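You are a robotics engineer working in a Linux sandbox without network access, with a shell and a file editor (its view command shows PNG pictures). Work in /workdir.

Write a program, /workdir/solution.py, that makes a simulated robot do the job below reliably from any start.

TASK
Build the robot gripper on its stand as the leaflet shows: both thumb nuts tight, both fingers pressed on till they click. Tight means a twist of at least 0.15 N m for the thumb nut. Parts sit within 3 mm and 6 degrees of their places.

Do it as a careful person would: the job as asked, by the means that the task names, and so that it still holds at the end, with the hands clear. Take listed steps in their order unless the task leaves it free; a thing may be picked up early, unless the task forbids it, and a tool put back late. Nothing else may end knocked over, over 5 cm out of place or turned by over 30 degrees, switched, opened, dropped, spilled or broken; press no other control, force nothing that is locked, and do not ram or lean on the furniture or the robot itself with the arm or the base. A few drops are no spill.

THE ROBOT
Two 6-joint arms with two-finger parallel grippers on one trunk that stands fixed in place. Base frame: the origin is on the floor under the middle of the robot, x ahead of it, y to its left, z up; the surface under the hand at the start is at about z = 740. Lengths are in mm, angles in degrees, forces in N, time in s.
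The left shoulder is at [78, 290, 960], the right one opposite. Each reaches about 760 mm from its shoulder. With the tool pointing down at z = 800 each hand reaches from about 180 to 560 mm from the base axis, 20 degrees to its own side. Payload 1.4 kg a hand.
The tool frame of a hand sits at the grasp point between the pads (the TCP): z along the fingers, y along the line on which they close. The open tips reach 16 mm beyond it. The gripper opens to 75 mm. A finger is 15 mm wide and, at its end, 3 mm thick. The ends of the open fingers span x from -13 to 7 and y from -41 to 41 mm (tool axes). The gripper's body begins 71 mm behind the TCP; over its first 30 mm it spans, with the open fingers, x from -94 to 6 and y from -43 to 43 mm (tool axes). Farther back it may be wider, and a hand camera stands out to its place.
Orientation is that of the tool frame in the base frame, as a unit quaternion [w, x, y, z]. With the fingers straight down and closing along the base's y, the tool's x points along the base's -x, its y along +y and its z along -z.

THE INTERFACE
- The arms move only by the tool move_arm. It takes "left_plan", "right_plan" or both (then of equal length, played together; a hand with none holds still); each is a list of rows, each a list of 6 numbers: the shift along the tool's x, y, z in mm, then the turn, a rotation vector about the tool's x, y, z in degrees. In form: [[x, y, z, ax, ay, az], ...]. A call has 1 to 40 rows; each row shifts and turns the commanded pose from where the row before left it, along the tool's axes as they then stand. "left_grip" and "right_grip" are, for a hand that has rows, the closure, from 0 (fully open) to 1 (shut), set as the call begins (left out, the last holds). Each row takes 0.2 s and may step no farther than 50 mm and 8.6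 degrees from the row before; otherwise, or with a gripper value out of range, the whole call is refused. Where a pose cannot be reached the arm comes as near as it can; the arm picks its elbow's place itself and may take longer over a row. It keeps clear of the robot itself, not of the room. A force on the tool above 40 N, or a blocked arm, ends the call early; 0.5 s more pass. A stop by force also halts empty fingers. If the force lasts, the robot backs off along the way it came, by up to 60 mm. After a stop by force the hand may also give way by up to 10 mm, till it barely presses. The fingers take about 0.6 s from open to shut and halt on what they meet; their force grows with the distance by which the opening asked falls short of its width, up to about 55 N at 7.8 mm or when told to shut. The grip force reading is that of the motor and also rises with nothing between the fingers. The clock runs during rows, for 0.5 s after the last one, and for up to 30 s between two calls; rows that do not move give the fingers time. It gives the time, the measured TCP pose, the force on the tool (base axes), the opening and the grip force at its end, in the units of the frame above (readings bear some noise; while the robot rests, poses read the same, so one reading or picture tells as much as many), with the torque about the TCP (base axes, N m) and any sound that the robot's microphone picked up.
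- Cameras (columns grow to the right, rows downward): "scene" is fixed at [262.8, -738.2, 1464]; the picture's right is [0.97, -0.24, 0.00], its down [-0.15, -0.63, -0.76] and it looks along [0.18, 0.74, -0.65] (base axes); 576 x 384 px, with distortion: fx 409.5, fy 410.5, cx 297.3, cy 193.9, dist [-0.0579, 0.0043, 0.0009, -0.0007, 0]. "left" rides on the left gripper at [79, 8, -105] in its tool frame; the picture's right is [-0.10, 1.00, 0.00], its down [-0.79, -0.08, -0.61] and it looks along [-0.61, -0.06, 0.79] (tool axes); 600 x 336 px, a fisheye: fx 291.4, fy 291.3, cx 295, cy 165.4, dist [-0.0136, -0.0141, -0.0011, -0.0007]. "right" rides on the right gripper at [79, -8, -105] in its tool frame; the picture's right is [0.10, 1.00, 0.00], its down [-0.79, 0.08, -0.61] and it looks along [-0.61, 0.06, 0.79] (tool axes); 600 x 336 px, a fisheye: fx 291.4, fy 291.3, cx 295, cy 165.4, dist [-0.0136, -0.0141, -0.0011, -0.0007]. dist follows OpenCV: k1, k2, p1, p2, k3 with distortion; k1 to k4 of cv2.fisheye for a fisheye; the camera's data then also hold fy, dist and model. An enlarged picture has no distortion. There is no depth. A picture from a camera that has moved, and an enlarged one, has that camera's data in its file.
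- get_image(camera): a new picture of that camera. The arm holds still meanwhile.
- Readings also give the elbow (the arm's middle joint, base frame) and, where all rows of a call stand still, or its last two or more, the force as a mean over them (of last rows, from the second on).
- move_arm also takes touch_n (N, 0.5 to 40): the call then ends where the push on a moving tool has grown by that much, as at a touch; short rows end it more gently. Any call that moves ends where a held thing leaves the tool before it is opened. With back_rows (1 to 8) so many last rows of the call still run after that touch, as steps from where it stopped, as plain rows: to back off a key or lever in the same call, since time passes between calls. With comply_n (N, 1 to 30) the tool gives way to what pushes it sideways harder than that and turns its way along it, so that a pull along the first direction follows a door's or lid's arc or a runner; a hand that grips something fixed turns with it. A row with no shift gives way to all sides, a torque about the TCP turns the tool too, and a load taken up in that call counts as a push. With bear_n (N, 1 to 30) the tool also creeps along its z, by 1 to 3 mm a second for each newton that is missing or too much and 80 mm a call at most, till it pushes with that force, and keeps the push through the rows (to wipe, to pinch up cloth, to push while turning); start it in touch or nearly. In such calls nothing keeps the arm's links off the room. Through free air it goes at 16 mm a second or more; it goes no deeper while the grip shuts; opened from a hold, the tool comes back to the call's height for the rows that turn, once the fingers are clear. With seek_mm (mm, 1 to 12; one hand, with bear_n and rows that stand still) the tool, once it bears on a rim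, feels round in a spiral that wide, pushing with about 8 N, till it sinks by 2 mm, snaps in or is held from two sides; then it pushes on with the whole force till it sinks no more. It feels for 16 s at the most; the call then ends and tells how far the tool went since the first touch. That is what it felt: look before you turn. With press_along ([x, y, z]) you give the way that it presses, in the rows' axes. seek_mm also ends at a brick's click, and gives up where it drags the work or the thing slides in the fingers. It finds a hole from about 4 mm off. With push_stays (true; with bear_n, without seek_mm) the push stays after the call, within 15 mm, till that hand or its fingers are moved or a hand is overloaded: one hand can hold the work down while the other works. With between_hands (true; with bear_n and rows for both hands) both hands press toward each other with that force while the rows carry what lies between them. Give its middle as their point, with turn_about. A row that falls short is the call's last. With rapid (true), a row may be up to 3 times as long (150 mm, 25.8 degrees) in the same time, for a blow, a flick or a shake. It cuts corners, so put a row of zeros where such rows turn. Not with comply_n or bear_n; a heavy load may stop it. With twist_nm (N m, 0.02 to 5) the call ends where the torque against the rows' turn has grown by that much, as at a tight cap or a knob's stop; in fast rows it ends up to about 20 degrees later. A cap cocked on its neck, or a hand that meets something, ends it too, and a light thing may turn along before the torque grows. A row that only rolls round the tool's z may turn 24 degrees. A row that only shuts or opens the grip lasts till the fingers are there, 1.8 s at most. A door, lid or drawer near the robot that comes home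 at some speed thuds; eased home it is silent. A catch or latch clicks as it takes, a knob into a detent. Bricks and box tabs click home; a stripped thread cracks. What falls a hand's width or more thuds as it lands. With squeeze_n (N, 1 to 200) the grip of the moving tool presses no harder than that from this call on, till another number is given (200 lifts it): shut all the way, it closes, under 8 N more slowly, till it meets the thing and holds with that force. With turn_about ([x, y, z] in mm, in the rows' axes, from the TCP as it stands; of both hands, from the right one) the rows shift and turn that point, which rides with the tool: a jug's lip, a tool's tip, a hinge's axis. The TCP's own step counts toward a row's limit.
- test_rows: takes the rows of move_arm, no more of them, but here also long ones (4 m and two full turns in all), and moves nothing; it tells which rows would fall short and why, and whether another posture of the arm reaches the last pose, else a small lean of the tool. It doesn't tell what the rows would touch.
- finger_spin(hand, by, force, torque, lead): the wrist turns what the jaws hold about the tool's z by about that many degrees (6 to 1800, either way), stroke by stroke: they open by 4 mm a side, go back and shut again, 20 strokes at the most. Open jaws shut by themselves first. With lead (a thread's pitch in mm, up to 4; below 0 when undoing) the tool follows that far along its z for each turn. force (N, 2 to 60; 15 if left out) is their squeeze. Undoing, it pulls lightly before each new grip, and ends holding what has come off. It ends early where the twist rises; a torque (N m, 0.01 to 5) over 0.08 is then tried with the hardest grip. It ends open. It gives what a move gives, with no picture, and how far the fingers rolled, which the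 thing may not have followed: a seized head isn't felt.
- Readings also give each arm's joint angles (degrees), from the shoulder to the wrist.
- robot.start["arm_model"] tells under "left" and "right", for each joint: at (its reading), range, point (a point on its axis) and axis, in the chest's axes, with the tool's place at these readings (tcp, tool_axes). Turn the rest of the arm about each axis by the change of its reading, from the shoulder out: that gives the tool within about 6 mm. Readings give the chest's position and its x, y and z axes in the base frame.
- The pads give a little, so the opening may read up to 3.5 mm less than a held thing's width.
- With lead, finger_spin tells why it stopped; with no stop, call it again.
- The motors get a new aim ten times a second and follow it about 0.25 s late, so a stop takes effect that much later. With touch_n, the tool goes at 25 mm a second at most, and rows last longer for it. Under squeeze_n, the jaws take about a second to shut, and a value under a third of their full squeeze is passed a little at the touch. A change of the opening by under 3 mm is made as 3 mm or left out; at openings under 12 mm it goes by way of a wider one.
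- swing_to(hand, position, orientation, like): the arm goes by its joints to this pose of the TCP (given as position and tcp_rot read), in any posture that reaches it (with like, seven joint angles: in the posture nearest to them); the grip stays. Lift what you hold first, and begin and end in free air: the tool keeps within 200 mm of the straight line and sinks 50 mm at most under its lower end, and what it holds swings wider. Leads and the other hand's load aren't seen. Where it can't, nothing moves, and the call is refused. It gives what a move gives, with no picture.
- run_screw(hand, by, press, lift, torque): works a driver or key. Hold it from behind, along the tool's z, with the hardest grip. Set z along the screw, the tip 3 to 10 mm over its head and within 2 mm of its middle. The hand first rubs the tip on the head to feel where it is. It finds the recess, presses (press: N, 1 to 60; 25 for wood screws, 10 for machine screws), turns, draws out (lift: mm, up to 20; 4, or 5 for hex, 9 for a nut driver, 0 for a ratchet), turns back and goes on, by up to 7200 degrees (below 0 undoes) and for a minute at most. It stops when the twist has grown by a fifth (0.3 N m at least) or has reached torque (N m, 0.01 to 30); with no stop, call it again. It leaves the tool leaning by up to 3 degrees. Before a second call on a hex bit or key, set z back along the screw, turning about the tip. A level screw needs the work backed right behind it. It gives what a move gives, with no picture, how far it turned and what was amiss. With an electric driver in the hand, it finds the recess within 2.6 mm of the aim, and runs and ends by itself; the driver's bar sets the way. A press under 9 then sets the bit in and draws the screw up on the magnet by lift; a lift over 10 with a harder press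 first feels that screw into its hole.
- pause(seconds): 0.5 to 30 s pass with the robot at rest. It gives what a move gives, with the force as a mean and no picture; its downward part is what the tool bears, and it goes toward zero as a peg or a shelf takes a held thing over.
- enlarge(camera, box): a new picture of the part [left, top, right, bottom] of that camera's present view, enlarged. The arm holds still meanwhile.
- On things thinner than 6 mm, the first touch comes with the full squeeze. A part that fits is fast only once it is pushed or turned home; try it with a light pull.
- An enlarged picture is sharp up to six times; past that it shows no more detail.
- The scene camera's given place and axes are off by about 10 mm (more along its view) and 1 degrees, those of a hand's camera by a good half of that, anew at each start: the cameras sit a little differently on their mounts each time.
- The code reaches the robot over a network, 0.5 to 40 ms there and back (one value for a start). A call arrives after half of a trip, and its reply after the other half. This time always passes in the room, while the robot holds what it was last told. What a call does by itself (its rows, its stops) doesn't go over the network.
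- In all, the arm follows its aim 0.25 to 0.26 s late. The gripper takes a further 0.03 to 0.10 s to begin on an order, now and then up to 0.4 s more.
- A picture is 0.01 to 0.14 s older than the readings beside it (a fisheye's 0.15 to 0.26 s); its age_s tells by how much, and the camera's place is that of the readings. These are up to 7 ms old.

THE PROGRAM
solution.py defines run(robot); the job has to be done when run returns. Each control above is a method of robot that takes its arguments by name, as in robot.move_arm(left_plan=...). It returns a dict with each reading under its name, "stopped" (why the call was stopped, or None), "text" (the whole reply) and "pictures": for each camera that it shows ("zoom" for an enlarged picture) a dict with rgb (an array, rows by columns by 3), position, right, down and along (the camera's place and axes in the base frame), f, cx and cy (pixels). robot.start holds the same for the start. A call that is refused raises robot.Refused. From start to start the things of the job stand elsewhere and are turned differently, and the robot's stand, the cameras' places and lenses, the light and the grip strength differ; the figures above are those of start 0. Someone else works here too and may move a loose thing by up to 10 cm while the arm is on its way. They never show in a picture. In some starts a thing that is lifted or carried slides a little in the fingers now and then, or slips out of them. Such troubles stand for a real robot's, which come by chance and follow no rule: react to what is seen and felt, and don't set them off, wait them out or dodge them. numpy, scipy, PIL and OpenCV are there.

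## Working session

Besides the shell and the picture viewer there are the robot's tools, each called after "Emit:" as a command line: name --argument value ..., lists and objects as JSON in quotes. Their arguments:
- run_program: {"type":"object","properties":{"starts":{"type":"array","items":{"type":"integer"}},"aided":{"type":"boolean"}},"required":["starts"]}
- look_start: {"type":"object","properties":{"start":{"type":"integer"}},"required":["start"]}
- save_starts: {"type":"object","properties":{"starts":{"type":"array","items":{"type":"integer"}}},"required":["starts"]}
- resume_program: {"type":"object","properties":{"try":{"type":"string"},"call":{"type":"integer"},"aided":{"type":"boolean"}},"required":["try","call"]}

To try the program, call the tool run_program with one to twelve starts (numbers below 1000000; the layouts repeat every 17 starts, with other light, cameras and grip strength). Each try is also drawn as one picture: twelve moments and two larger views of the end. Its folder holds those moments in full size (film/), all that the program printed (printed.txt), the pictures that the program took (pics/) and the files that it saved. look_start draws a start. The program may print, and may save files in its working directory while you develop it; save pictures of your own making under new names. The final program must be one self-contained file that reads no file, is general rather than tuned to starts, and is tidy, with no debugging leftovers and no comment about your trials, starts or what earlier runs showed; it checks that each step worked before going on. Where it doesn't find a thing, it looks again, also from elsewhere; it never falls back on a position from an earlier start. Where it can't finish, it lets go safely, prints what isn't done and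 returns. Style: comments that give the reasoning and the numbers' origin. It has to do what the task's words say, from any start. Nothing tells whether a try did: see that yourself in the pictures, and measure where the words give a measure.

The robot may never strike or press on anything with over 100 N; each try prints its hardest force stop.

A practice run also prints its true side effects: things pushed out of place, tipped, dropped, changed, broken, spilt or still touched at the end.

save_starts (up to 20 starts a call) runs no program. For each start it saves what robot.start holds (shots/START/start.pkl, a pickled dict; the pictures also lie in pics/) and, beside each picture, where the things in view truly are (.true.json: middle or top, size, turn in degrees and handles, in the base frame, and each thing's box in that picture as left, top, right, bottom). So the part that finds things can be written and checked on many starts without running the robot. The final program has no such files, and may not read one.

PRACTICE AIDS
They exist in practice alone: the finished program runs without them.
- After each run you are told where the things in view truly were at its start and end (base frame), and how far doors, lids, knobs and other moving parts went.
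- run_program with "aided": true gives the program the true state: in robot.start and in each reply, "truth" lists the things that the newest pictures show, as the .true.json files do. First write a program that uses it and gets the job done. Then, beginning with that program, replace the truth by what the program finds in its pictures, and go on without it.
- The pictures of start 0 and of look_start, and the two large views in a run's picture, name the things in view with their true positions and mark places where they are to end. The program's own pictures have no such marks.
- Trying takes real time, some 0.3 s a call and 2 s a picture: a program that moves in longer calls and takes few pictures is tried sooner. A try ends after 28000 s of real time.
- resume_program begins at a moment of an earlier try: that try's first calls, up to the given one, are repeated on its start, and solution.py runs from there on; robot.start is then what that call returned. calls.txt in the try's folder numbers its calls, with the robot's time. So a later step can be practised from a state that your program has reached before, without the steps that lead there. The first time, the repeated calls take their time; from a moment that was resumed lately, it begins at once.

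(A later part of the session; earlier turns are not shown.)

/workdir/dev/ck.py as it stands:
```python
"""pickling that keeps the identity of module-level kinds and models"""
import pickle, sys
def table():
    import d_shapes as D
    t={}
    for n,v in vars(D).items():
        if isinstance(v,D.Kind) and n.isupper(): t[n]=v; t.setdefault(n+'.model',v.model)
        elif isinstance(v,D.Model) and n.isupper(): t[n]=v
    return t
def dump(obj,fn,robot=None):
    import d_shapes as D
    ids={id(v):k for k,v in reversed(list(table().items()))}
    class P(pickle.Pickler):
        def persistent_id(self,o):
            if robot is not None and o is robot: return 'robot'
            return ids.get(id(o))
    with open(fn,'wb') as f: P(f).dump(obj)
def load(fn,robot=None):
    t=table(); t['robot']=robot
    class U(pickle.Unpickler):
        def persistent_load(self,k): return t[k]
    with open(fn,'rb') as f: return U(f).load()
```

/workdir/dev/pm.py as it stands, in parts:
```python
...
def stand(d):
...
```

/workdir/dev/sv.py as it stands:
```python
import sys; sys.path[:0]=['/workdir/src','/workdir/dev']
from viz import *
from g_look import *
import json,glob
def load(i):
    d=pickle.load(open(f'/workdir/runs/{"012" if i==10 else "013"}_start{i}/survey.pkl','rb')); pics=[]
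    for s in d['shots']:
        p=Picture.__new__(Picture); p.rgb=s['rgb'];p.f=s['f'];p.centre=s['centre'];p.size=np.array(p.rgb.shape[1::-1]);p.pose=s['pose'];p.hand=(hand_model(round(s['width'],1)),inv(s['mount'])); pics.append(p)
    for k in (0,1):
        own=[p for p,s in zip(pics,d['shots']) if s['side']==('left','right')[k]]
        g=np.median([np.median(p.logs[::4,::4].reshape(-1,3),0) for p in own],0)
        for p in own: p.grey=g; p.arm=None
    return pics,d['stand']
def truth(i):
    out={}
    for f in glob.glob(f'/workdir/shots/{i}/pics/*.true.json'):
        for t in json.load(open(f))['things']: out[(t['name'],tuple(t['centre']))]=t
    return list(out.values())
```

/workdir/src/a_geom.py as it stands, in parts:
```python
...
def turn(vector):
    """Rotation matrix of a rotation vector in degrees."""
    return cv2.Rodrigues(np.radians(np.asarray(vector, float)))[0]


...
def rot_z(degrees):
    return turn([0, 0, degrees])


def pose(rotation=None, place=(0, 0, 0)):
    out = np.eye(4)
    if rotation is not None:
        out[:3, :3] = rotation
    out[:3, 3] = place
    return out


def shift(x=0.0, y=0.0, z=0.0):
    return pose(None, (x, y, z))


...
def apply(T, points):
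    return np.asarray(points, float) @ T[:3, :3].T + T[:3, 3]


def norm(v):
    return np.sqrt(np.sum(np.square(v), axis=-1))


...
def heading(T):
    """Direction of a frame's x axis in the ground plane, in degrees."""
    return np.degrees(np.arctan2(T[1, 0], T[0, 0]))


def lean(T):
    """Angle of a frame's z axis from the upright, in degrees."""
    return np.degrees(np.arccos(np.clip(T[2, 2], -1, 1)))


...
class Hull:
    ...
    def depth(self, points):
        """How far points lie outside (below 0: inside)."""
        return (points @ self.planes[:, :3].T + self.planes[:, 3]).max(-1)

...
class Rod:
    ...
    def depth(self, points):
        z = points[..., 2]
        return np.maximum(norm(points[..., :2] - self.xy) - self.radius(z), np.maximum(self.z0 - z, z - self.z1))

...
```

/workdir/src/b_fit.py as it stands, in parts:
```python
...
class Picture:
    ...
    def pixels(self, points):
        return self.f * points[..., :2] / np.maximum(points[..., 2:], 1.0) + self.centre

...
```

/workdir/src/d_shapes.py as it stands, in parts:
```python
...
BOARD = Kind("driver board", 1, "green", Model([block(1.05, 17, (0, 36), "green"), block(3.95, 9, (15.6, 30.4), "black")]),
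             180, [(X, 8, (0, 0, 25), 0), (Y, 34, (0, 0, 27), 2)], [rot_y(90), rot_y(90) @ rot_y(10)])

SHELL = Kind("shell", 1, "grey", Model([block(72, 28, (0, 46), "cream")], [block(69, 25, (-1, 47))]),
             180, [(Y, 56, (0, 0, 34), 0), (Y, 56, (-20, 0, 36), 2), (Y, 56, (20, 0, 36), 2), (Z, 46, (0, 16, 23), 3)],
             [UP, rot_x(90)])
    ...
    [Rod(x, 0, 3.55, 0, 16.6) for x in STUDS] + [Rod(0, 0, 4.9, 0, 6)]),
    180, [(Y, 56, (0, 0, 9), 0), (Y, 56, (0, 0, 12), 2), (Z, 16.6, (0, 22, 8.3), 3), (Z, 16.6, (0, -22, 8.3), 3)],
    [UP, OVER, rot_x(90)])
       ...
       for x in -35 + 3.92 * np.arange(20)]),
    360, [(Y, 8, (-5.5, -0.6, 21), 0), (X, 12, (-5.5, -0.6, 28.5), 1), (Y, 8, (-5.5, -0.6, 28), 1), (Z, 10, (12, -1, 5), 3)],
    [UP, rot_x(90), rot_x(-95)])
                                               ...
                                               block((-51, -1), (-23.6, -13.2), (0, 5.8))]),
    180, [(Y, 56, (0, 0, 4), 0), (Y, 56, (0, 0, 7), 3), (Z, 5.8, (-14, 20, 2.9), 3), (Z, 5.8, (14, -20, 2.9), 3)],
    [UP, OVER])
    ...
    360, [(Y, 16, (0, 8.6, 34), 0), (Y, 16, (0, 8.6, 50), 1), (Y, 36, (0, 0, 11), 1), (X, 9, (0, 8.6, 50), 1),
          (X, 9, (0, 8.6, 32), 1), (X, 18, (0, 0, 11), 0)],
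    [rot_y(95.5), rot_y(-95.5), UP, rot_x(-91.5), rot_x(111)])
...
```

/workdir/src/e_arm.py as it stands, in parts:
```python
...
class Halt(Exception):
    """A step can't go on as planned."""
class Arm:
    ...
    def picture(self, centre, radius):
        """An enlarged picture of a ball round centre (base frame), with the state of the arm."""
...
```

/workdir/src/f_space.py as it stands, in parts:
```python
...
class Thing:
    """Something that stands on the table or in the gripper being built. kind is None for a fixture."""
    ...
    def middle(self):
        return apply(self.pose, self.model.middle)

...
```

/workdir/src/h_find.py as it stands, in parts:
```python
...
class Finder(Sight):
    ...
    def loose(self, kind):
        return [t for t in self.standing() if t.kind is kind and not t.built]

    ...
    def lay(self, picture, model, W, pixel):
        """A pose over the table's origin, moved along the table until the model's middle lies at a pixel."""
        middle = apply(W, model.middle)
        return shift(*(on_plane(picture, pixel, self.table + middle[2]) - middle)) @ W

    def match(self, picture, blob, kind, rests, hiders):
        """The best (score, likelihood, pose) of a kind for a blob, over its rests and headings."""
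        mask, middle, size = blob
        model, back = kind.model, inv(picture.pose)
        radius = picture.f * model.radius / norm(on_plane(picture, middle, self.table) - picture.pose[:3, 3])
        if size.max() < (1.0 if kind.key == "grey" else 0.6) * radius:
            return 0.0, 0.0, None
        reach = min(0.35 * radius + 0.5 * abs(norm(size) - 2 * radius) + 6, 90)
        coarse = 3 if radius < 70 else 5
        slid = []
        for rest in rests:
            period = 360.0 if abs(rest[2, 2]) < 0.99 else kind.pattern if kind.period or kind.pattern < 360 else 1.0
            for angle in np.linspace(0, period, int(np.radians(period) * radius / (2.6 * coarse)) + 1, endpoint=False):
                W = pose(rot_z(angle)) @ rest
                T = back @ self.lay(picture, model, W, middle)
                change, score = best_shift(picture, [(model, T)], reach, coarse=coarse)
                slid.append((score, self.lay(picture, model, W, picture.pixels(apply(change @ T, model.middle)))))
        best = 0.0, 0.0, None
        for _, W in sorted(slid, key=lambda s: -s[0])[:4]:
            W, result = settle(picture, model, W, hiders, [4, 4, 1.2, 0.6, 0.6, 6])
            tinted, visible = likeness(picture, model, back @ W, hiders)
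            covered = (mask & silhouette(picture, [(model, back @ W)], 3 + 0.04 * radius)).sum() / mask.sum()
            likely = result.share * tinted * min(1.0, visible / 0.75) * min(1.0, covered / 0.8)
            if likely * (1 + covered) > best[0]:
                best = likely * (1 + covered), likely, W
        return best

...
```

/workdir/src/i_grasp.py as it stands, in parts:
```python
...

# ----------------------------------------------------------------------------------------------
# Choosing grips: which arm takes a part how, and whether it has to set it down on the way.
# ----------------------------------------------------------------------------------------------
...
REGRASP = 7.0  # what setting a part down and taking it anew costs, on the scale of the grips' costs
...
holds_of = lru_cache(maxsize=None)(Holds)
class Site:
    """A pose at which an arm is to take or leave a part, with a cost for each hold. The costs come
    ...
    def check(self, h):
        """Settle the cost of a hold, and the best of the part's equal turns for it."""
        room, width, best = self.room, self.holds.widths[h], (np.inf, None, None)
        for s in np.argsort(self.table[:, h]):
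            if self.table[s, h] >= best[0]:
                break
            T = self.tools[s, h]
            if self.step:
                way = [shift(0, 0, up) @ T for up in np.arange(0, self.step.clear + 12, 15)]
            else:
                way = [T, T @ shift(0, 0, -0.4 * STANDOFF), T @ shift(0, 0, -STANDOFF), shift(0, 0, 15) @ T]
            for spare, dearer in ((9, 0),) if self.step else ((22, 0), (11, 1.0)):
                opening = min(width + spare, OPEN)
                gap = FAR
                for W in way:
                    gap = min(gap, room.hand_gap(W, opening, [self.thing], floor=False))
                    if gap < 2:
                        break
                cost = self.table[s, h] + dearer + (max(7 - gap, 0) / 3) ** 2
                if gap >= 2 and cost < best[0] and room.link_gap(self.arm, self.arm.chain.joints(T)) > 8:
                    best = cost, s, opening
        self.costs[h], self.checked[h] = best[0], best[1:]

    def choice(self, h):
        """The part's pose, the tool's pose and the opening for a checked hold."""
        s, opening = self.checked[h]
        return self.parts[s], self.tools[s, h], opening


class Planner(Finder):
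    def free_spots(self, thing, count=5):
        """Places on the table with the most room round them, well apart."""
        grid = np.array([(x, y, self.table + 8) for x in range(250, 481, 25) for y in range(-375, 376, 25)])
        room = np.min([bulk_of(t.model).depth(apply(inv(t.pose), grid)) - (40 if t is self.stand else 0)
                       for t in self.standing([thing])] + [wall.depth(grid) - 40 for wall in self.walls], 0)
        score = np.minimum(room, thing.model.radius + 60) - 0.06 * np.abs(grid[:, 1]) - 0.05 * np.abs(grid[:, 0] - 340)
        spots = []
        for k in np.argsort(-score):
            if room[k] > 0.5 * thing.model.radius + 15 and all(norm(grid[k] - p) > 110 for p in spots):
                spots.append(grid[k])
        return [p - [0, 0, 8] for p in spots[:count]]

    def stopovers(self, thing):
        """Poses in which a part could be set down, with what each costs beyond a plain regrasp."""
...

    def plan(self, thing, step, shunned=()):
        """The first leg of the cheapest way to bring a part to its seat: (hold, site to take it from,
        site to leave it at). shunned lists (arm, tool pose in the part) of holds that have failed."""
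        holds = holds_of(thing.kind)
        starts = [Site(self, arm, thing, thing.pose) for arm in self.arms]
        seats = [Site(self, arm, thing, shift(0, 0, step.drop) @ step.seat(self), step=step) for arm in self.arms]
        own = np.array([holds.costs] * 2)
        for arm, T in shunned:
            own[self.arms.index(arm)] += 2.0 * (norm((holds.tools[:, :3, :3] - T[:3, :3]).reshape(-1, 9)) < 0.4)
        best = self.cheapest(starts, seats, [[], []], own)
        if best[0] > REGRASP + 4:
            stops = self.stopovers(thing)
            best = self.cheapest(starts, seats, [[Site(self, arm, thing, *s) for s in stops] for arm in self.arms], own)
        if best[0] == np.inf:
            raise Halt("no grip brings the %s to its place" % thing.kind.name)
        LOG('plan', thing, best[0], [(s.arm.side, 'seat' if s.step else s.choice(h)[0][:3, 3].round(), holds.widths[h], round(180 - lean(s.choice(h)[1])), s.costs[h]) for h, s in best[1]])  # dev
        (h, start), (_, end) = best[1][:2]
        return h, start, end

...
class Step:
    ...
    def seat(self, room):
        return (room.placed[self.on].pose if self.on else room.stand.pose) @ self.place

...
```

```bash
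cd /workdir; python - <<'E'
p='src/i_grasp.py'; s=open(p).read()
a=s.index('    def plan(self, thing'); b=s.index('# ----------------------------------------------------------------------------------------------\n# The leaflet')
s=s[:a]+'''    def plan(self, thing, step=None, shunned=()):
        """The first leg of the cheapest way to bring a part to its seat, or with no step to a free spot:
        (hold, site to take it from, site to leave it at). shunned: (arm, tool pose in the part) of failed holds."""
        holds = holds_of(thing.kind)
        own = np.array([holds.costs] * 2)
        for arm, T in shunned:
            own[self.arms.index(arm)] += 2.0 * (norm((holds.tools[:, :3, :3] - T[:3, :3]).reshape(-1, 9)) < 0.4)
        starts = [Site(self, arm, thing, thing.pose) for arm in self.arms]
        cost, sites = np.inf, [[], []]
        if step:
            sites = [[Site(self, arm, thing, shift(0, 0, step.drop) @ step.seat(self), step=step)] for arm in self.arms]
            cost, path = self.cheapest(starts, sites, np.zeros(1), own)
        if cost > REGRASP + 4:
            stops = self.stopovers(thing)
            sites = [known + [Site(self, arm, thing, *s) for s in stops] for arm, known in zip(self.arms, sites)]
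            final = np.r_[0, np.full(len(stops), np.inf)] if step else np.zeros(len(stops))
            cost, path = self.cheapest(starts, sites, final, own)
        if cost == np.inf:
            raise Halt("no grip brings the %s to its place" % thing.kind.name)
        LOG('plan', thing, cost, [(s.arm.side[0], 'seat' if s.step else s.choice(h)[0][:2, 3].round(), int(holds.widths[h]), round(180 - lean(s.choice(h)[1])), s.costs[h]) for h, s in path])  # dev
        (h, start), (_, end) = path[:2]
        return h, start, end

    def cheapest(self, starts, sites, final, own):
        """Shortest path over sites and holds. sites lists the same poses for each arm, and final is 0
        for those where the path may end. The sites on the best path are checked until it stands."""
        between = np.array([[site.costs for site in row] for row in sites]).reshape(2, len(final), own.shape[1])
        for _ in range(3000 if len(final) else 0):
            # With n regrasps left: the cost to come for a part left at each site, and for one in hand.
            onward, ahead = [final], [(between + final[:, None]).min(1)]
            for _ in range(3 if final.max() > 0 else 0):
                onward.append(np.minimum(final, (between + (own + ahead[-1])[:, None]).min((0, 2)) + REGRASP))
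                ahead.append((between + onward[-1][:, None]).min(1))
            total = np.array([site.costs for site in starts]) + own + ahead[-1]
            if total.min() == np.inf:
                break
            a, h = np.unravel_index(total.argmin(), total.shape)
            path = [(a, None, h)]
            for n in reversed(range(len(onward))):
                m = (between[a, :, h] + onward[n]).argmin()
                path.append((a, m, h))
                if final[m] == 0:
                    break
                a, h = np.unravel_index((between[:, m] + own + ahead[n - 1]).argmin(), own.shape)
                path.append((a, m, h))
            legs = [(h, starts[a] if m is None else sites[a][m]) for a, m, h in path]
            if all(h in site.checked for h, site in legs):
                return total.min(), legs
            for (a, m, h), (_, site) in zip(path, legs):
                if h not in site.checked:
                    site.check(h)
                    if m is not None:
                        between[a, m, h] = site.costs[h]
        return np.inf, None

    def ease(self, thing):
        """What the best grip on a part costs where it lies."""
        best = np.inf
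        for arm in self.arms:
            site = Site(self, arm, thing, thing.pose)
            for h in np.argsort(site.costs + site.holds.costs):
                if site.costs[h] + site.holds.costs[h] >= best:
                    break
                site.check(h)
                best = min(best, site.costs[h] + site.holds.costs[h])
        return best

    def walled_in(self):
        """Loose parts by the stand that the growing gripper would shut off before their turn."""
        found, things, placed = [], self.things, self.placed
        self.things, self.placed = [t for t in things if t.built or not t.kind], dict(placed)
        for step in (s for s in STEPS if s not in placed):
            near = [t for t in things if t.kind is step.kind and not t.built and norm(t.middle() - self.stand.middle()) < 170]
            found += [t for t in near if t not in found and self.ease(t) > 6]
            self.placed[step] = Thing(step.kind, step.seat(self))
            self.things.append(self.placed[step])
        self.things, self.placed = things, placed
        return found


'''+s[b:]
s=s.replace('''class Planner(Finder):
''','''class Planner(Finder):
    def __init__(self, robot):
        super().__init__(robot)
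        self.placed = {}  # the part that each finished step has put in

''')
open(p,'w').write(s)
p='src/d_shapes.py'; s=open(p).read()
s=s.replace("(X, 9, (0, 8.6, 32), 1), (X, 18, (0, 0, 11), 0)],","(X, 9, (0, 8.6, 32), 1), (X, 18, (0, 0, 11), 0), (Z, 66, (0, 8.6, 33), 3)],")
s=s.replace("(Z, 46, (0, 16, 23), 3)],","(Z, 46, (0, 16, 23), 3),\n                   (X, 3, (70.5, 0, 36), 4), (X, 3, (-70.5, 0, 36), 4)],")
s=s.replace("[(Y, 56, (0, 0, 9), 0), (Y, 56, (0, 0, 12), 2), (Z, 16.6","[(Y, 56, (0, 0, 11.5), 0), (Z, 16.6")
s=s.replace("[(Y, 56, (0, 0, 4), 0), (Y, 56, (0, 0, 7), 3), (Z, 5.8","[(Y, 56, (0, 0, 4), 0), (Z, 5.8")
open(p,'w').write(s)
E
cat > dev/plantest.py <<'E'
from sv import *
from i_grasp import *
import ck,time,devlog,io
def load_c(d):
    n,c=ck.load(d+'/ck_found.pkl'); c.__class__=Planner; c.placed={}; return c
if __name__=='__main__':
  for d in sys.argv[1:]:
    c=load_c(d); t0=time.time(); w=c.walled_in(); print(d,c.stand.pose[:2,3].round(),'walled',w,round(time.time()-t0,1))
    for step in [None]*len(w)+STEPS:
        t0=time.time(); t=c.loose(step.kind)[0] if step else w.pop(); devlog.S.f=io.StringIO()
        try: h,a,b=c.plan(t,step); l=devlog.S.f.getvalue()[17:-1]
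        except Halt as e: print('  FAIL',t); l=''
        if l and (float(l.split('/')[1].split()[1])>11 or not step): print('  ',l,round(time.time()-t0,1))
        if step: t.pose=step.seat(c); t.built=True; c.placed[step]=t
        elif l: t.pose=b.choice(h)[0]
E
(python dev/plantest.py runs/014_start* runs/016_start1* > tmp/p1.txt &  python dev/plantest.py runs/015_start* runs/016_start[24]* > tmp/p2.txt; wait); cat tmp/p1.txt tmp/p2.txt | sed 's/\[ */[/g; s/  */ /g; s/\. / /g; s/\.\]/]/g'
```

```text
runs/014_start11 [466 -45] walled [thumb nut@[519, -27, 749]/0.82] 1.8
 thumb nut@[519, -27, 749]/0.82 2.88 [[r [519 -27] 22 20 2.37] [r [250 0] 22 20 0.51]] 0.5
 finger@[531, -177, 747]/0.88 18.10 [[r [563 -185] 36 15 1.15] [r [250 33] 36 16 0.87] [r [250 33] 16 46 2.28] [r seat 16 50 4.77]] 0.4
 finger@[370, -380, 747]/0.74 18.33 [[r [348 -405] 36 5 0.94] [r [234 -28] 36 5 0.83] [l [234 -28] 16 35 2.46] [l seat 16 60 5.28]] 0.4
 finger pad@[541, -104, 752]/0.63 11.82 [[r [541 -104] 16 10 3.26] [r [250 0] 16 10 0.16] [r [250 0] 16 20 0.20] [r seat 16 20 0.20]] 0.4
runs/014_start12 [414 -94] walled [] 0.3
 FAIL finger@[265, -373, 747]/0.78
runs/014_start13 [516 5] walled [finger@[638, -15, 747]/0.87] 0.0
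 FAIL finger@[638, -15, 747]/0.87
 deck@[397, 422, 747]/0.89 11.22 [[l [397 422] 56 0 0.69] [l [300 375] 56 0 0.00] [l [300 375] 56 10 0.31] [l seat 56 10 3.22]] 0.2
 cover@[561, -365, 760]/0.80 17.58 [[r [561 -365] 56 0 2.33] [r [275 0] 56 0 0.75] [l [275 0] 56 20 1.39] [l seat 56 20 3.59]] 0.1
 FAIL finger@[638, -15, 747]/0.87
 FAIL finger@[625, -251, 747]/0.85
runs/014_start9 [466 53] walled [finger@[554, 6, 747]/0.84] 0.3
 finger@[554, 6, 747]/0.84 5.89 [[r [531 -18] 36 24 3.53] [r [350 -317] 36 25 1.05]] 0.4
 finger@[355, -208, 747]/0.88 17.37 [[r [328 -226] 16 5 0.93] [r [234 -28] 16 5 0.76] [l [234 -28] 16 35 2.35] [l seat 16 60 5.05]] 0.4
runs/016_start14 [467 54] walled [finger@[331, 123, 746]/0.68] 0.0
 FAIL finger@[331, 123, 746]/0.68
 shell@[643, 328, 761]/0.88 12.21 [[l [642 327] 3 27 0.37] [l [250 -100] 3 30 0.44] [l [250 -100] 56 20 0.20] [l seat 56 20 0.20]] 0.1
 FAIL finger@[331, 123, 746]/0.68
 finger@[312, -18, 747]/0.64 17.62 [[r [343 -30] 16 6 0.93] [r [275 -283] 16 6 0.76] [l [275 -283] 16 46 2.31] [l seat 16 50 5.31]] 0.4
runs/016_start15 [517 -46] walled [finger@[606, -86, 747]/0.68] 0.2
 FAIL finger@[606, -86, 747]/0.68
 FAIL finger@[606, -86, 747]/0.68
runs/016_start16 [465 -47] walled [] 0.1
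 FAIL cover@[585, -420, 759]/0.74
 finger@[373, -36, 748]/0.72 17.52 [[l [350 -59] 36 5 0.87] [l [366 303] 36 5 0.83] [r [366 303] 16 46 2.31] [r seat 16 50 4.69]] 0.4
 FAIL finger@[522, -263, 747]/0.85
runs/015_start17 [516 4] walled [] 1.0
 FAIL deck@[417, 302, 746]/0.87
 rack@[631, 442, 757]/0.60 16.52 [[l [630 442] 8 29 0.43] [l [350 325] 8 30 0.44] [r [350 325] 8 50 4.06] [r seat 8 50 3.59]] 0.2
 FAIL cover@[625, -337, 760]/0.81
 finger@[425, 48, 748]/0.69 16.75 [[l [458 54] 16 46 2.36] [l [350 325] 16 50 2.76] [l [350 325] 18 20 2.01] [l seat 18 20 0.49]] 0.4
 finger@[331, -176, 747]/0.62 17.77 [[r [325 -144] 16 5 1.06] [r [259 -3] 16 5 0.76] [l [259 -3] 16 35 2.39] [l seat 16 60 5.28]] 0.4
runs/015_start18 [415 -95] walled [] 1.5
 FAIL finger@[267, -302, 747]/0.78
 finger@[534, -247, 747]/0.81 17.86 [[r [543 -215] 16 15 1.19] [r [250 208] 16 16 0.87] [l [250 208] 16 35 2.27] [l seat 16 60 5.07]] 0.4
runs/015_start19 [465 55] walled [rack@[549, 20, 757]/0.89] 0.4
 rack@[549, 20, 757]/0.89 0.86 [[l [549 20] 8 29 0.42] [l [250 -225] 8 30 0.44]] 0.2
 FAIL cover@[597, -281, 760]/0.87
 FAIL finger@[267, 188, 747]/0.80
runs/015_start20 [465 -44] walled [finger@[499, -139, 747]/0.82] 0.2
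 finger@[499, -139, 747]/0.82 3.73 [[r [475 -161] 16 5 2.50] [r [217 75] 16 5 0.76]] 0.4
 FAIL driver board@[585, 128, 763]/0.53
 finger@[303, -142, 747]/0.70 18.40 [[l [322 -115] 16 15 1.05] [l [234 3] 16 15 0.85] [r [234 3] 16 35 2.79] [r seat 16 60 5.26]] 0.4
 finger@[250, 75, 748]/0.82 11.38 [[l [217 75] 16 16 1.15] [l seat 16 80 9.58]] 0.4
runs/015_start21 [466 -46] walled [] 0.8
 finger@[512, -293, 747]/0.90 17.90 [[r [479 -295] 16 5 1.01] [r [234 -28] 16 5 0.76] [l [234 -28] 16 35 2.36] [l seat 16 60 5.49]] 0.4
runs/015_start22 [465 57] walled [] 0.3
 finger@[372, -23, 748]/0.66 12.94 [[r [368 10] 16 36 7.03] [r seat 16 60 5.10]] 0.4
runs/015_start23 [465 103] walled [] 0.4
 FAIL deck@[541, 454, 743]/0.85
 finger@[232, -132, 748]/0.79 18.00 [[r [263 -143] 36 5 0.96] [r [275 -217] 36 5 0.83] [r [275 -217] 16 35 2.29] [r seat 16 60 5.11]] 0.4
runs/016_start24 [566 -95] walled [] 0.0
 deck@[517, 129, 746]/0.72 14.53 [[l [517 129] 56 0 1.08] [l [275 0] 56 0 0.00] [r [275 0] 56 30 2.06] [r seat 56 30 4.39]] 0.2
 FAIL rack@[410, 240, 757]/0.87
 FAIL finger@[694, -10, 747]/0.80
 finger@[642, -203, 748]/0.84 21.28 [[r [666 -181] 16 36 2.09] [r [316 28] 16 36 1.53] [l [316 28] 16 26 1.74] [l seat 16 70 7.35]] 0.5
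runs/016_start25 [416 -46] walled [] 0.6
 finger@[241, 5, 748]/0.75 11.28 [[r [221 -22] 16 16 1.45] [r seat 16 80 9.18]] 0.4
 finger@[368, -229, 748]/0.86 17.48 [[r [356 -198] 16 35 3.02] [r [350 275] 16 60 3.90] [l [350 275] 16 20 1.20] [l seat 16 20 0.23]] 0.4
runs/016_start44 [465 -45] walled [rack@[557, -58, 757]/0.67] 0.1
 FAIL rack@[557, -58, 757]/0.67
 FAIL rack@[557, -58, 757]/0.67
 finger@[251, -350, 747]/0.81 17.82 [[r [219 -358] 16 5 1.01] [r [234 -28] 16 6 0.76] [l [234 -28] 16 35 2.37] [l seat 16 60 5.37]] 0.4
```

```bash
cd /workdir; python - <<'E'
p='src/h_find.py'; s=open(p).read()
s=s.replace('''                best = likely * (1 + covered), likely, W
''','''                level = pose(rot_z(heading(W @ inv(rest)))) @ rest
                best = likely * (1 + covered), likely, self.lay(picture, model, level, picture.pixels(apply(back @ W, model.middle)))
''')
s=s.replace("slid.append((score, self.lay(","slid.append((score, rest, self.lay(").replace("for _, W in sorted(slid, key=lambda s: -s[0])[:4]:","for _, rest, W in sorted(slid, key=lambda s: -s[0])[:4]:")
open(p,'w').write(s)
p='dev/plantest.py'; s=open(p).read()
s=s.replace("c.placed={}; return c","""c.placed={}
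    for t in c.things[1:]:
        rests=[shift(0,0,18)] if t.kind is COVER else [shift(0,0,5.7)] if t.kind in (BOARD,MAST) else t.kind.rests if t.kind else [np.eye(4)]
        r=max(rests,key=lambda r:r[2,:3]@t.pose[2,:3]); W=pose(rot_z(heading(t.pose@inv(r))))@r
        t.pose=shift(*(t.middle()-apply(W,t.model.middle))[:2],c.table)@W
    return c""")
open(p,'w').write(s)
E
cat > dev/pt.sh <<'E'
cd /workdir; (python dev/plantest.py runs/014_start* runs/016_start1* > tmp/p1.txt &  python dev/plantest.py runs/015_start* runs/016_start[24]* > tmp/p2.txt; wait); cat tmp/p1.txt tmp/p2.txt | sed 's/\[ */[/g; s/  */ /g; s/\. / /g; s/\.\]/]/g' > tmp/p.txt
E
sh dev/pt.sh; grep -v "finger@.*\[\[" tmp/p.txt | cut -c1-160
```

```text
runs/014_start11 [466 -45] walled [thumb nut@[519, -27, 749]/0.82, finger pad@[541, -104, 753]/0.63] 2.0
 finger pad@[541, -104, 753]/0.63 0.68 [[r [541 -104] 23 20 0.49] [r [250 0] 23 20 0.20]] 0.3
 thumb nut@[519, -27, 749]/0.82 2.83 [[r [519 -27] 22 20 2.32] [r [250 -150] 22 20 0.51]] 0.5
runs/014_start12 [414 -94] walled [] 0.3
 FAIL finger@[265, -373, 748]/0.78
runs/014_start13 [516 5] walled [finger@[638, -15, 748]/0.87] 0.0
 FAIL finger@[638, -15, 748]/0.87
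 cover@[561, -365, 761]/0.80 17.50 [[r [561 -365] 56 0 2.25] [r [275 0] 56 0 0.75] [l [275 0] 56 20 1.39] [l seat 56 20 3.59]] 0.1
 FAIL finger@[638, -15, 748]/0.87
runs/014_start9 [466 53] walled [finger@[554, 6, 748]/0.84] 0.3
runs/016_start14 [467 54] walled [] 0.0
 shell@[643, 328, 763]/0.88 12.28 [[l [643 328] 3 30 0.44] [l [250 -100] 3 30 0.44] [l [250 -100] 56 20 0.20] [l seat 56 20 0.20]] 0.1
runs/016_start15 [517 -46] walled [finger@[606, -86, 747]/0.68] 0.1
 FAIL finger@[606, -86, 747]/0.68
 FAIL finger@[606, -86, 747]/0.68
runs/016_start16 [465 -47] walled [] 0.1
 FAIL cover@[585, -420, 761]/0.74
runs/015_start17 [516 4] walled [] 1.3
 rack@[631, 442, 757]/0.60 16.53 [[l [631 442] 8 30 0.44] [l [350 325] 8 30 0.44] [r [350 325] 8 50 4.06] [r seat 8 50 3.59]] 0.2
 FAIL cover@[625, -337, 761]/0.81
runs/015_start18 [415 -95] walled [] 1.5
runs/015_start19 [465 55] walled [rack@[549, 20, 757]/0.89] 0.4
 rack@[549, 20, 757]/0.89 0.89 [[l [549 20] 8 30 0.44] [l [250 -225] 8 30 0.44]] 0.2
 FAIL cover@[597, -281, 761]/0.87
runs/015_start20 [465 -44] walled [finger@[499, -139, 748]/0.82] 0.2
 FAIL driver board@[585, 128, 764]/0.53
runs/015_start21 [466 -46] walled [] 0.7
runs/015_start22 [465 57] walled [] 0.2
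runs/015_start23 [465 103] walled [] 0.4
runs/016_start24 [566 -95] walled [] 0.0
 FAIL driver board@[648, 161, 764]/0.84
 deck@[517, 129, 748]/0.72 13.50 [[l [517 129] 56 0 0.04] [l [275 0] 56 0 0.00] [r [275 0] 56 30 2.06] [r seat 56 30 4.39]] 0.2
 FAIL rack@[410, 240, 757]/0.87
 FAIL finger@[694, -10, 748]/0.80
runs/016_start25 [416 -46] walled [] 0.6
runs/016_start44 [465 -45] walled [rack@[557, -58, 757]/0.67] 0.1
 FAIL rack@[557, -58, 757]/0.67
 FAIL rack@[557, -58, 757]/0.67
```

```bash
cd /workdir; python - <<'E'
p='src/d_shapes.py'; s=open(p).read()
s=s.replace("[(X, 8, (0, 0, 25), 0), (Y, 34, (0, 0, 27), 2)]","[(X, 8, (0, 0, 25), 0), (X, 8, (0, 0, 30), 1), (Y, 34, (0, 0, 27), 1)]")
s=s.replace("(X, 12, (-5.5, -0.6, 28.5), 1), (Y, 8, (-5.5, -0.6, 28), 1)","(X, 16, (-5.5, -0.6, 20.5), 0.5), (Y, 8, (-5.5, -0.6, 28), 1)")
open(p,'w').write(s)
p='src/i_grasp.py'; s=open(p).read()
s=s.replace("for spare, dearer in ((9, 0),) if self.step else ((22, 0), (11, 1.0)):","for spare, dearer in ((12, 0), (7, 0.7)) if self.step else ((22, 0), (11, 1.0)):")
open(p,'w').write(s)
E
sh dev/pt.sh; grep -B0 "FAIL\|start" tmp/p.txt | cut -c1-60 | grep -B1 FAIL
cat > tmp/d.py <<'E'
import sys; sys.path[:0]=['/workdir/src','/workdir/dev']
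from plantest import *
for d,xy in (('014_start12',(265,-373)),('014_start13',(638,-15)),('016_start15',(606,-86)),('016_start24',(694,-10))):
  c=load_c('runs/'+d); t=min(c.things,key=lambda t:norm(t.middle()[:2]-xy)); print(d,t,t.pose[:3,2],[(o,) for o in c.things if norm(o.middle()-t.middle())<130 and o is not t],[round(w.depth(t.middle())) for w in c.walls])
  for arm in c.arms:
    p=Site(c,arm,t,t.pose); hs=np.flatnonzero(np.isfinite(p.costs)); 
    for h in hs: p.check(h)
    print('  ',arm.side,[(int(p.holds.widths[h]),round(180-lean(p.tools[0,h])),round(p.costs[h],1)) for h in hs][:24])
E
python tmp/d.py | sed 's/np.float64//g'
```

```text
runs/014_start12 [414 -94] walled [] 0.3
 FAIL finger@[265, -373, 748]/0.78
runs/014_start13 [516 5] walled [finger@[638, -15, 748]/0.87
 FAIL finger@[638, -15, 748]/0.87
--
 FAIL finger@[638, -15, 748]/0.87
--
runs/016_start15 [517 -46] walled [finger@[606, -86, 747]/0.
 FAIL finger@[606, -86, 747]/0.68
 FAIL finger@[606, -86, 747]/0.68
runs/016_start16 [465 -47] walled [] 0.1
 FAIL cover@[585, -420, 761]/0.74
--
runs/015_start17 [516 4] walled [] 1.0
 FAIL cover@[625, -337, 761]/0.81
--
--
 FAIL cover@[597, -281, 761]/0.87
--
--
 FAIL finger@[694, -10, 748]/0.80
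014_start12 finger@[265, -373, 748]/0.78 [-0.94  0.32 -0.1 ] [(finger pad@[323, -258, 753]/0.86,)] [140, 356, 556]
   left []
   right [(16, 26, (inf)), (16, 16, (inf)), (16, 26, (inf)), (16, 16, (inf)), (16, 6, (2.0)), (16, 5, (0.8)), (16, 15, (1.1)), (36, 26, (inf)), (36, 16, (0.9)), (36, 6, (0.9)), (36, 5, (0.8)), (36, 15, (1.1)), (36, 25, (inf)), (36, 34, (inf)), (66, 6, (1.0)), (66, 6, (1.0))]
014_start13 finger@[638, -15, 748]/0.87 [ 0.11  0.99 -0.1 ] [] [513, 88, 288]
   left []
   right []
016_start15 finger@[606, -86, 747]/0.68 [-0.81  0.59 -0.1 ] [(fix@[505, -46, 797]/1.00,)] [481, 118, 318]
   left [(16, 46, (inf)), (16, 46, (inf))]
   right [(16, 46, (inf)), (16, 46, (inf)), (16, 26, (inf)), (16, 35, (inf)), (36, 46, (inf))]
016_start24 finger@[694, -10, 748]/0.80 [-0.91  0.4  -0.1 ] [] [569, 38, 238]
   left []
   right []
```

```bash
cd /workdir; cat > tmp/d.py <<'E'
import sys; sys.path[:0]=['/workdir/src','/workdir/dev']
from plantest import *
c=load_c('runs/014_start12')
for step in STEPS[:11]:
    t=c.loose(step.kind)[0]; t.pose=step.seat(c); t.built=True; c.placed[step]=t
step=STEPS[11]; t=c.loose(FINGER)[0]; print(t,c.free_spots(t),len(c.stopovers(t)))
for arm in c.arms:
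    s=Site(c,arm,t,shift(0,0,step.drop)@step.seat(c),step=step); hs=np.flatnonzero(np.isfinite(s.costs))
    for h in hs: s.check(h)
    print(arm.side,[(int(s.holds.widths[h]),round(180-lean(s.tools[0,h])),round(float(s.costs[h]),1)) for h in hs if s.costs[h]<99])
for W,e in c.stopovers(t)[:60:3]:
    s=Site(c,c.arms[1],t,W); hs=np.flatnonzero(np.isfinite(s.costs))
    for h in hs: s.check(h)
    print(W[:2,3].round(),W[:3,2],sorted({(int(s.holds.widths[h]),round(180-lean(s.tools[0,h]))) for h in hs if s.costs[h]<99 and s.holds.widths[h]==16}))
E
python tmp/d.py | sed 's/np.float64//g' | cut -c1-400
```

```text
finger@[413, -237, 748]/0.74 [array([350.  , 225.  , 740.11]), array([350.  , 350.  , 740.11]), array([475.  , 250.  , 740.11]), array([475.  , 375.  , 740.11]), array([250.  , 275.  , 740.11])] 300
left [(16, 80, 9.3), (16, 80, 9.3), (16, 70, 7.3), (16, 70, 7.3), (16, 60, 5.4), (16, 60, 5.4), (16, 50, 3.6), (16, 40, 1.9), (16, 30, 0.4), (16, 80, 9.3), (16, 80, 9.3), (16, 70, 7.3), (16, 70, 7.3), (16, 60, 5.4), (16, 60, 5.4), (16, 50, 3.6), (16, 40, 1.9), (16, 30, 0.4), (36, 80, 9.3), (36, 80, 9.3), (36, 70, 7.3), (36, 70, 7.3), (36, 60, 5.5), (36, 60, 5.6), (36, 50, 3.8), (36, 50, 3.6), (36,
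right [(16, 30, 5.2), (16, 40, 5.1), (16, 50, 4.4), (16, 50, 3.8), (16, 50, 4.2), (16, 80, 9.7), (16, 80, 9.8), (16, 70, 7.2), (16, 70, 7.2), (16, 60, 5.3), (16, 60, 5.3), (16, 50, 3.5), (16, 40, 1.8), (16, 30, 0.4), (16, 20, 0.2), (16, 10, 0.0), (16, 0, 0.0), (16, 10, 2.1), (16, 30, 5.2), (16, 40, 5.1), (16, 50, 4.1), (16, 50, 3.7), (16, 60, 3.5), (16, 60, 5.9), (16, 80, 9.7), (16, 80, 9.8), (16,
[317. 225.] [ 1.   0.  -0.1] []
[350. 192.] [ 0.   1.  -0.1] [(16, 34), (16, 44)]
[383. 225.] [-1.   0.  -0.1] [(16, 26), (16, 46)]
[350. 258.] [-0.  -1.  -0.1] [(16, 26), (16, 36), (16, 46)]
[383. 225.] [-1.   0.  -0.1] []
[350. 258.] [-0.  -1.  -0.1] [(16, 26), (16, 36), (16, 46)]
[317. 225.] [ 1.  -0.  -0.1] [(16, 44)]
[350. 192.] [ 0.   1.  -0.1] [(16, 34), (16, 44)]
[350. 225.] [0. 0. 1.] [(16, 60)]
[350. 225.] [0. 0. 1.] [(16, 30), (16, 40), (16, 50), (16, 60)]
[350. 225.] [0. 0. 1.] [(16, 30), (16, 50), (16, 60)]
[350. 225.] [0. 0. 1.] [(16, 30), (16, 40), (16, 50), (16, 60)]
[350. 192.] [ 0.    1.   -0.03] []
[383. 225.] [-1.    0.   -0.03] []
[350. 258.] [-0.   -1.   -0.03] []
[317. 225.] [ 1.   -0.   -0.03] []
[350. 256.] [ 0.   -0.93 -0.36] []
[319. 225.] [ 0.93 -0.   -0.36] []
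[350. 194.] [ 0.    0.93 -0.36] []
[381. 225.] [-0.93  0.   -0.36] []
```

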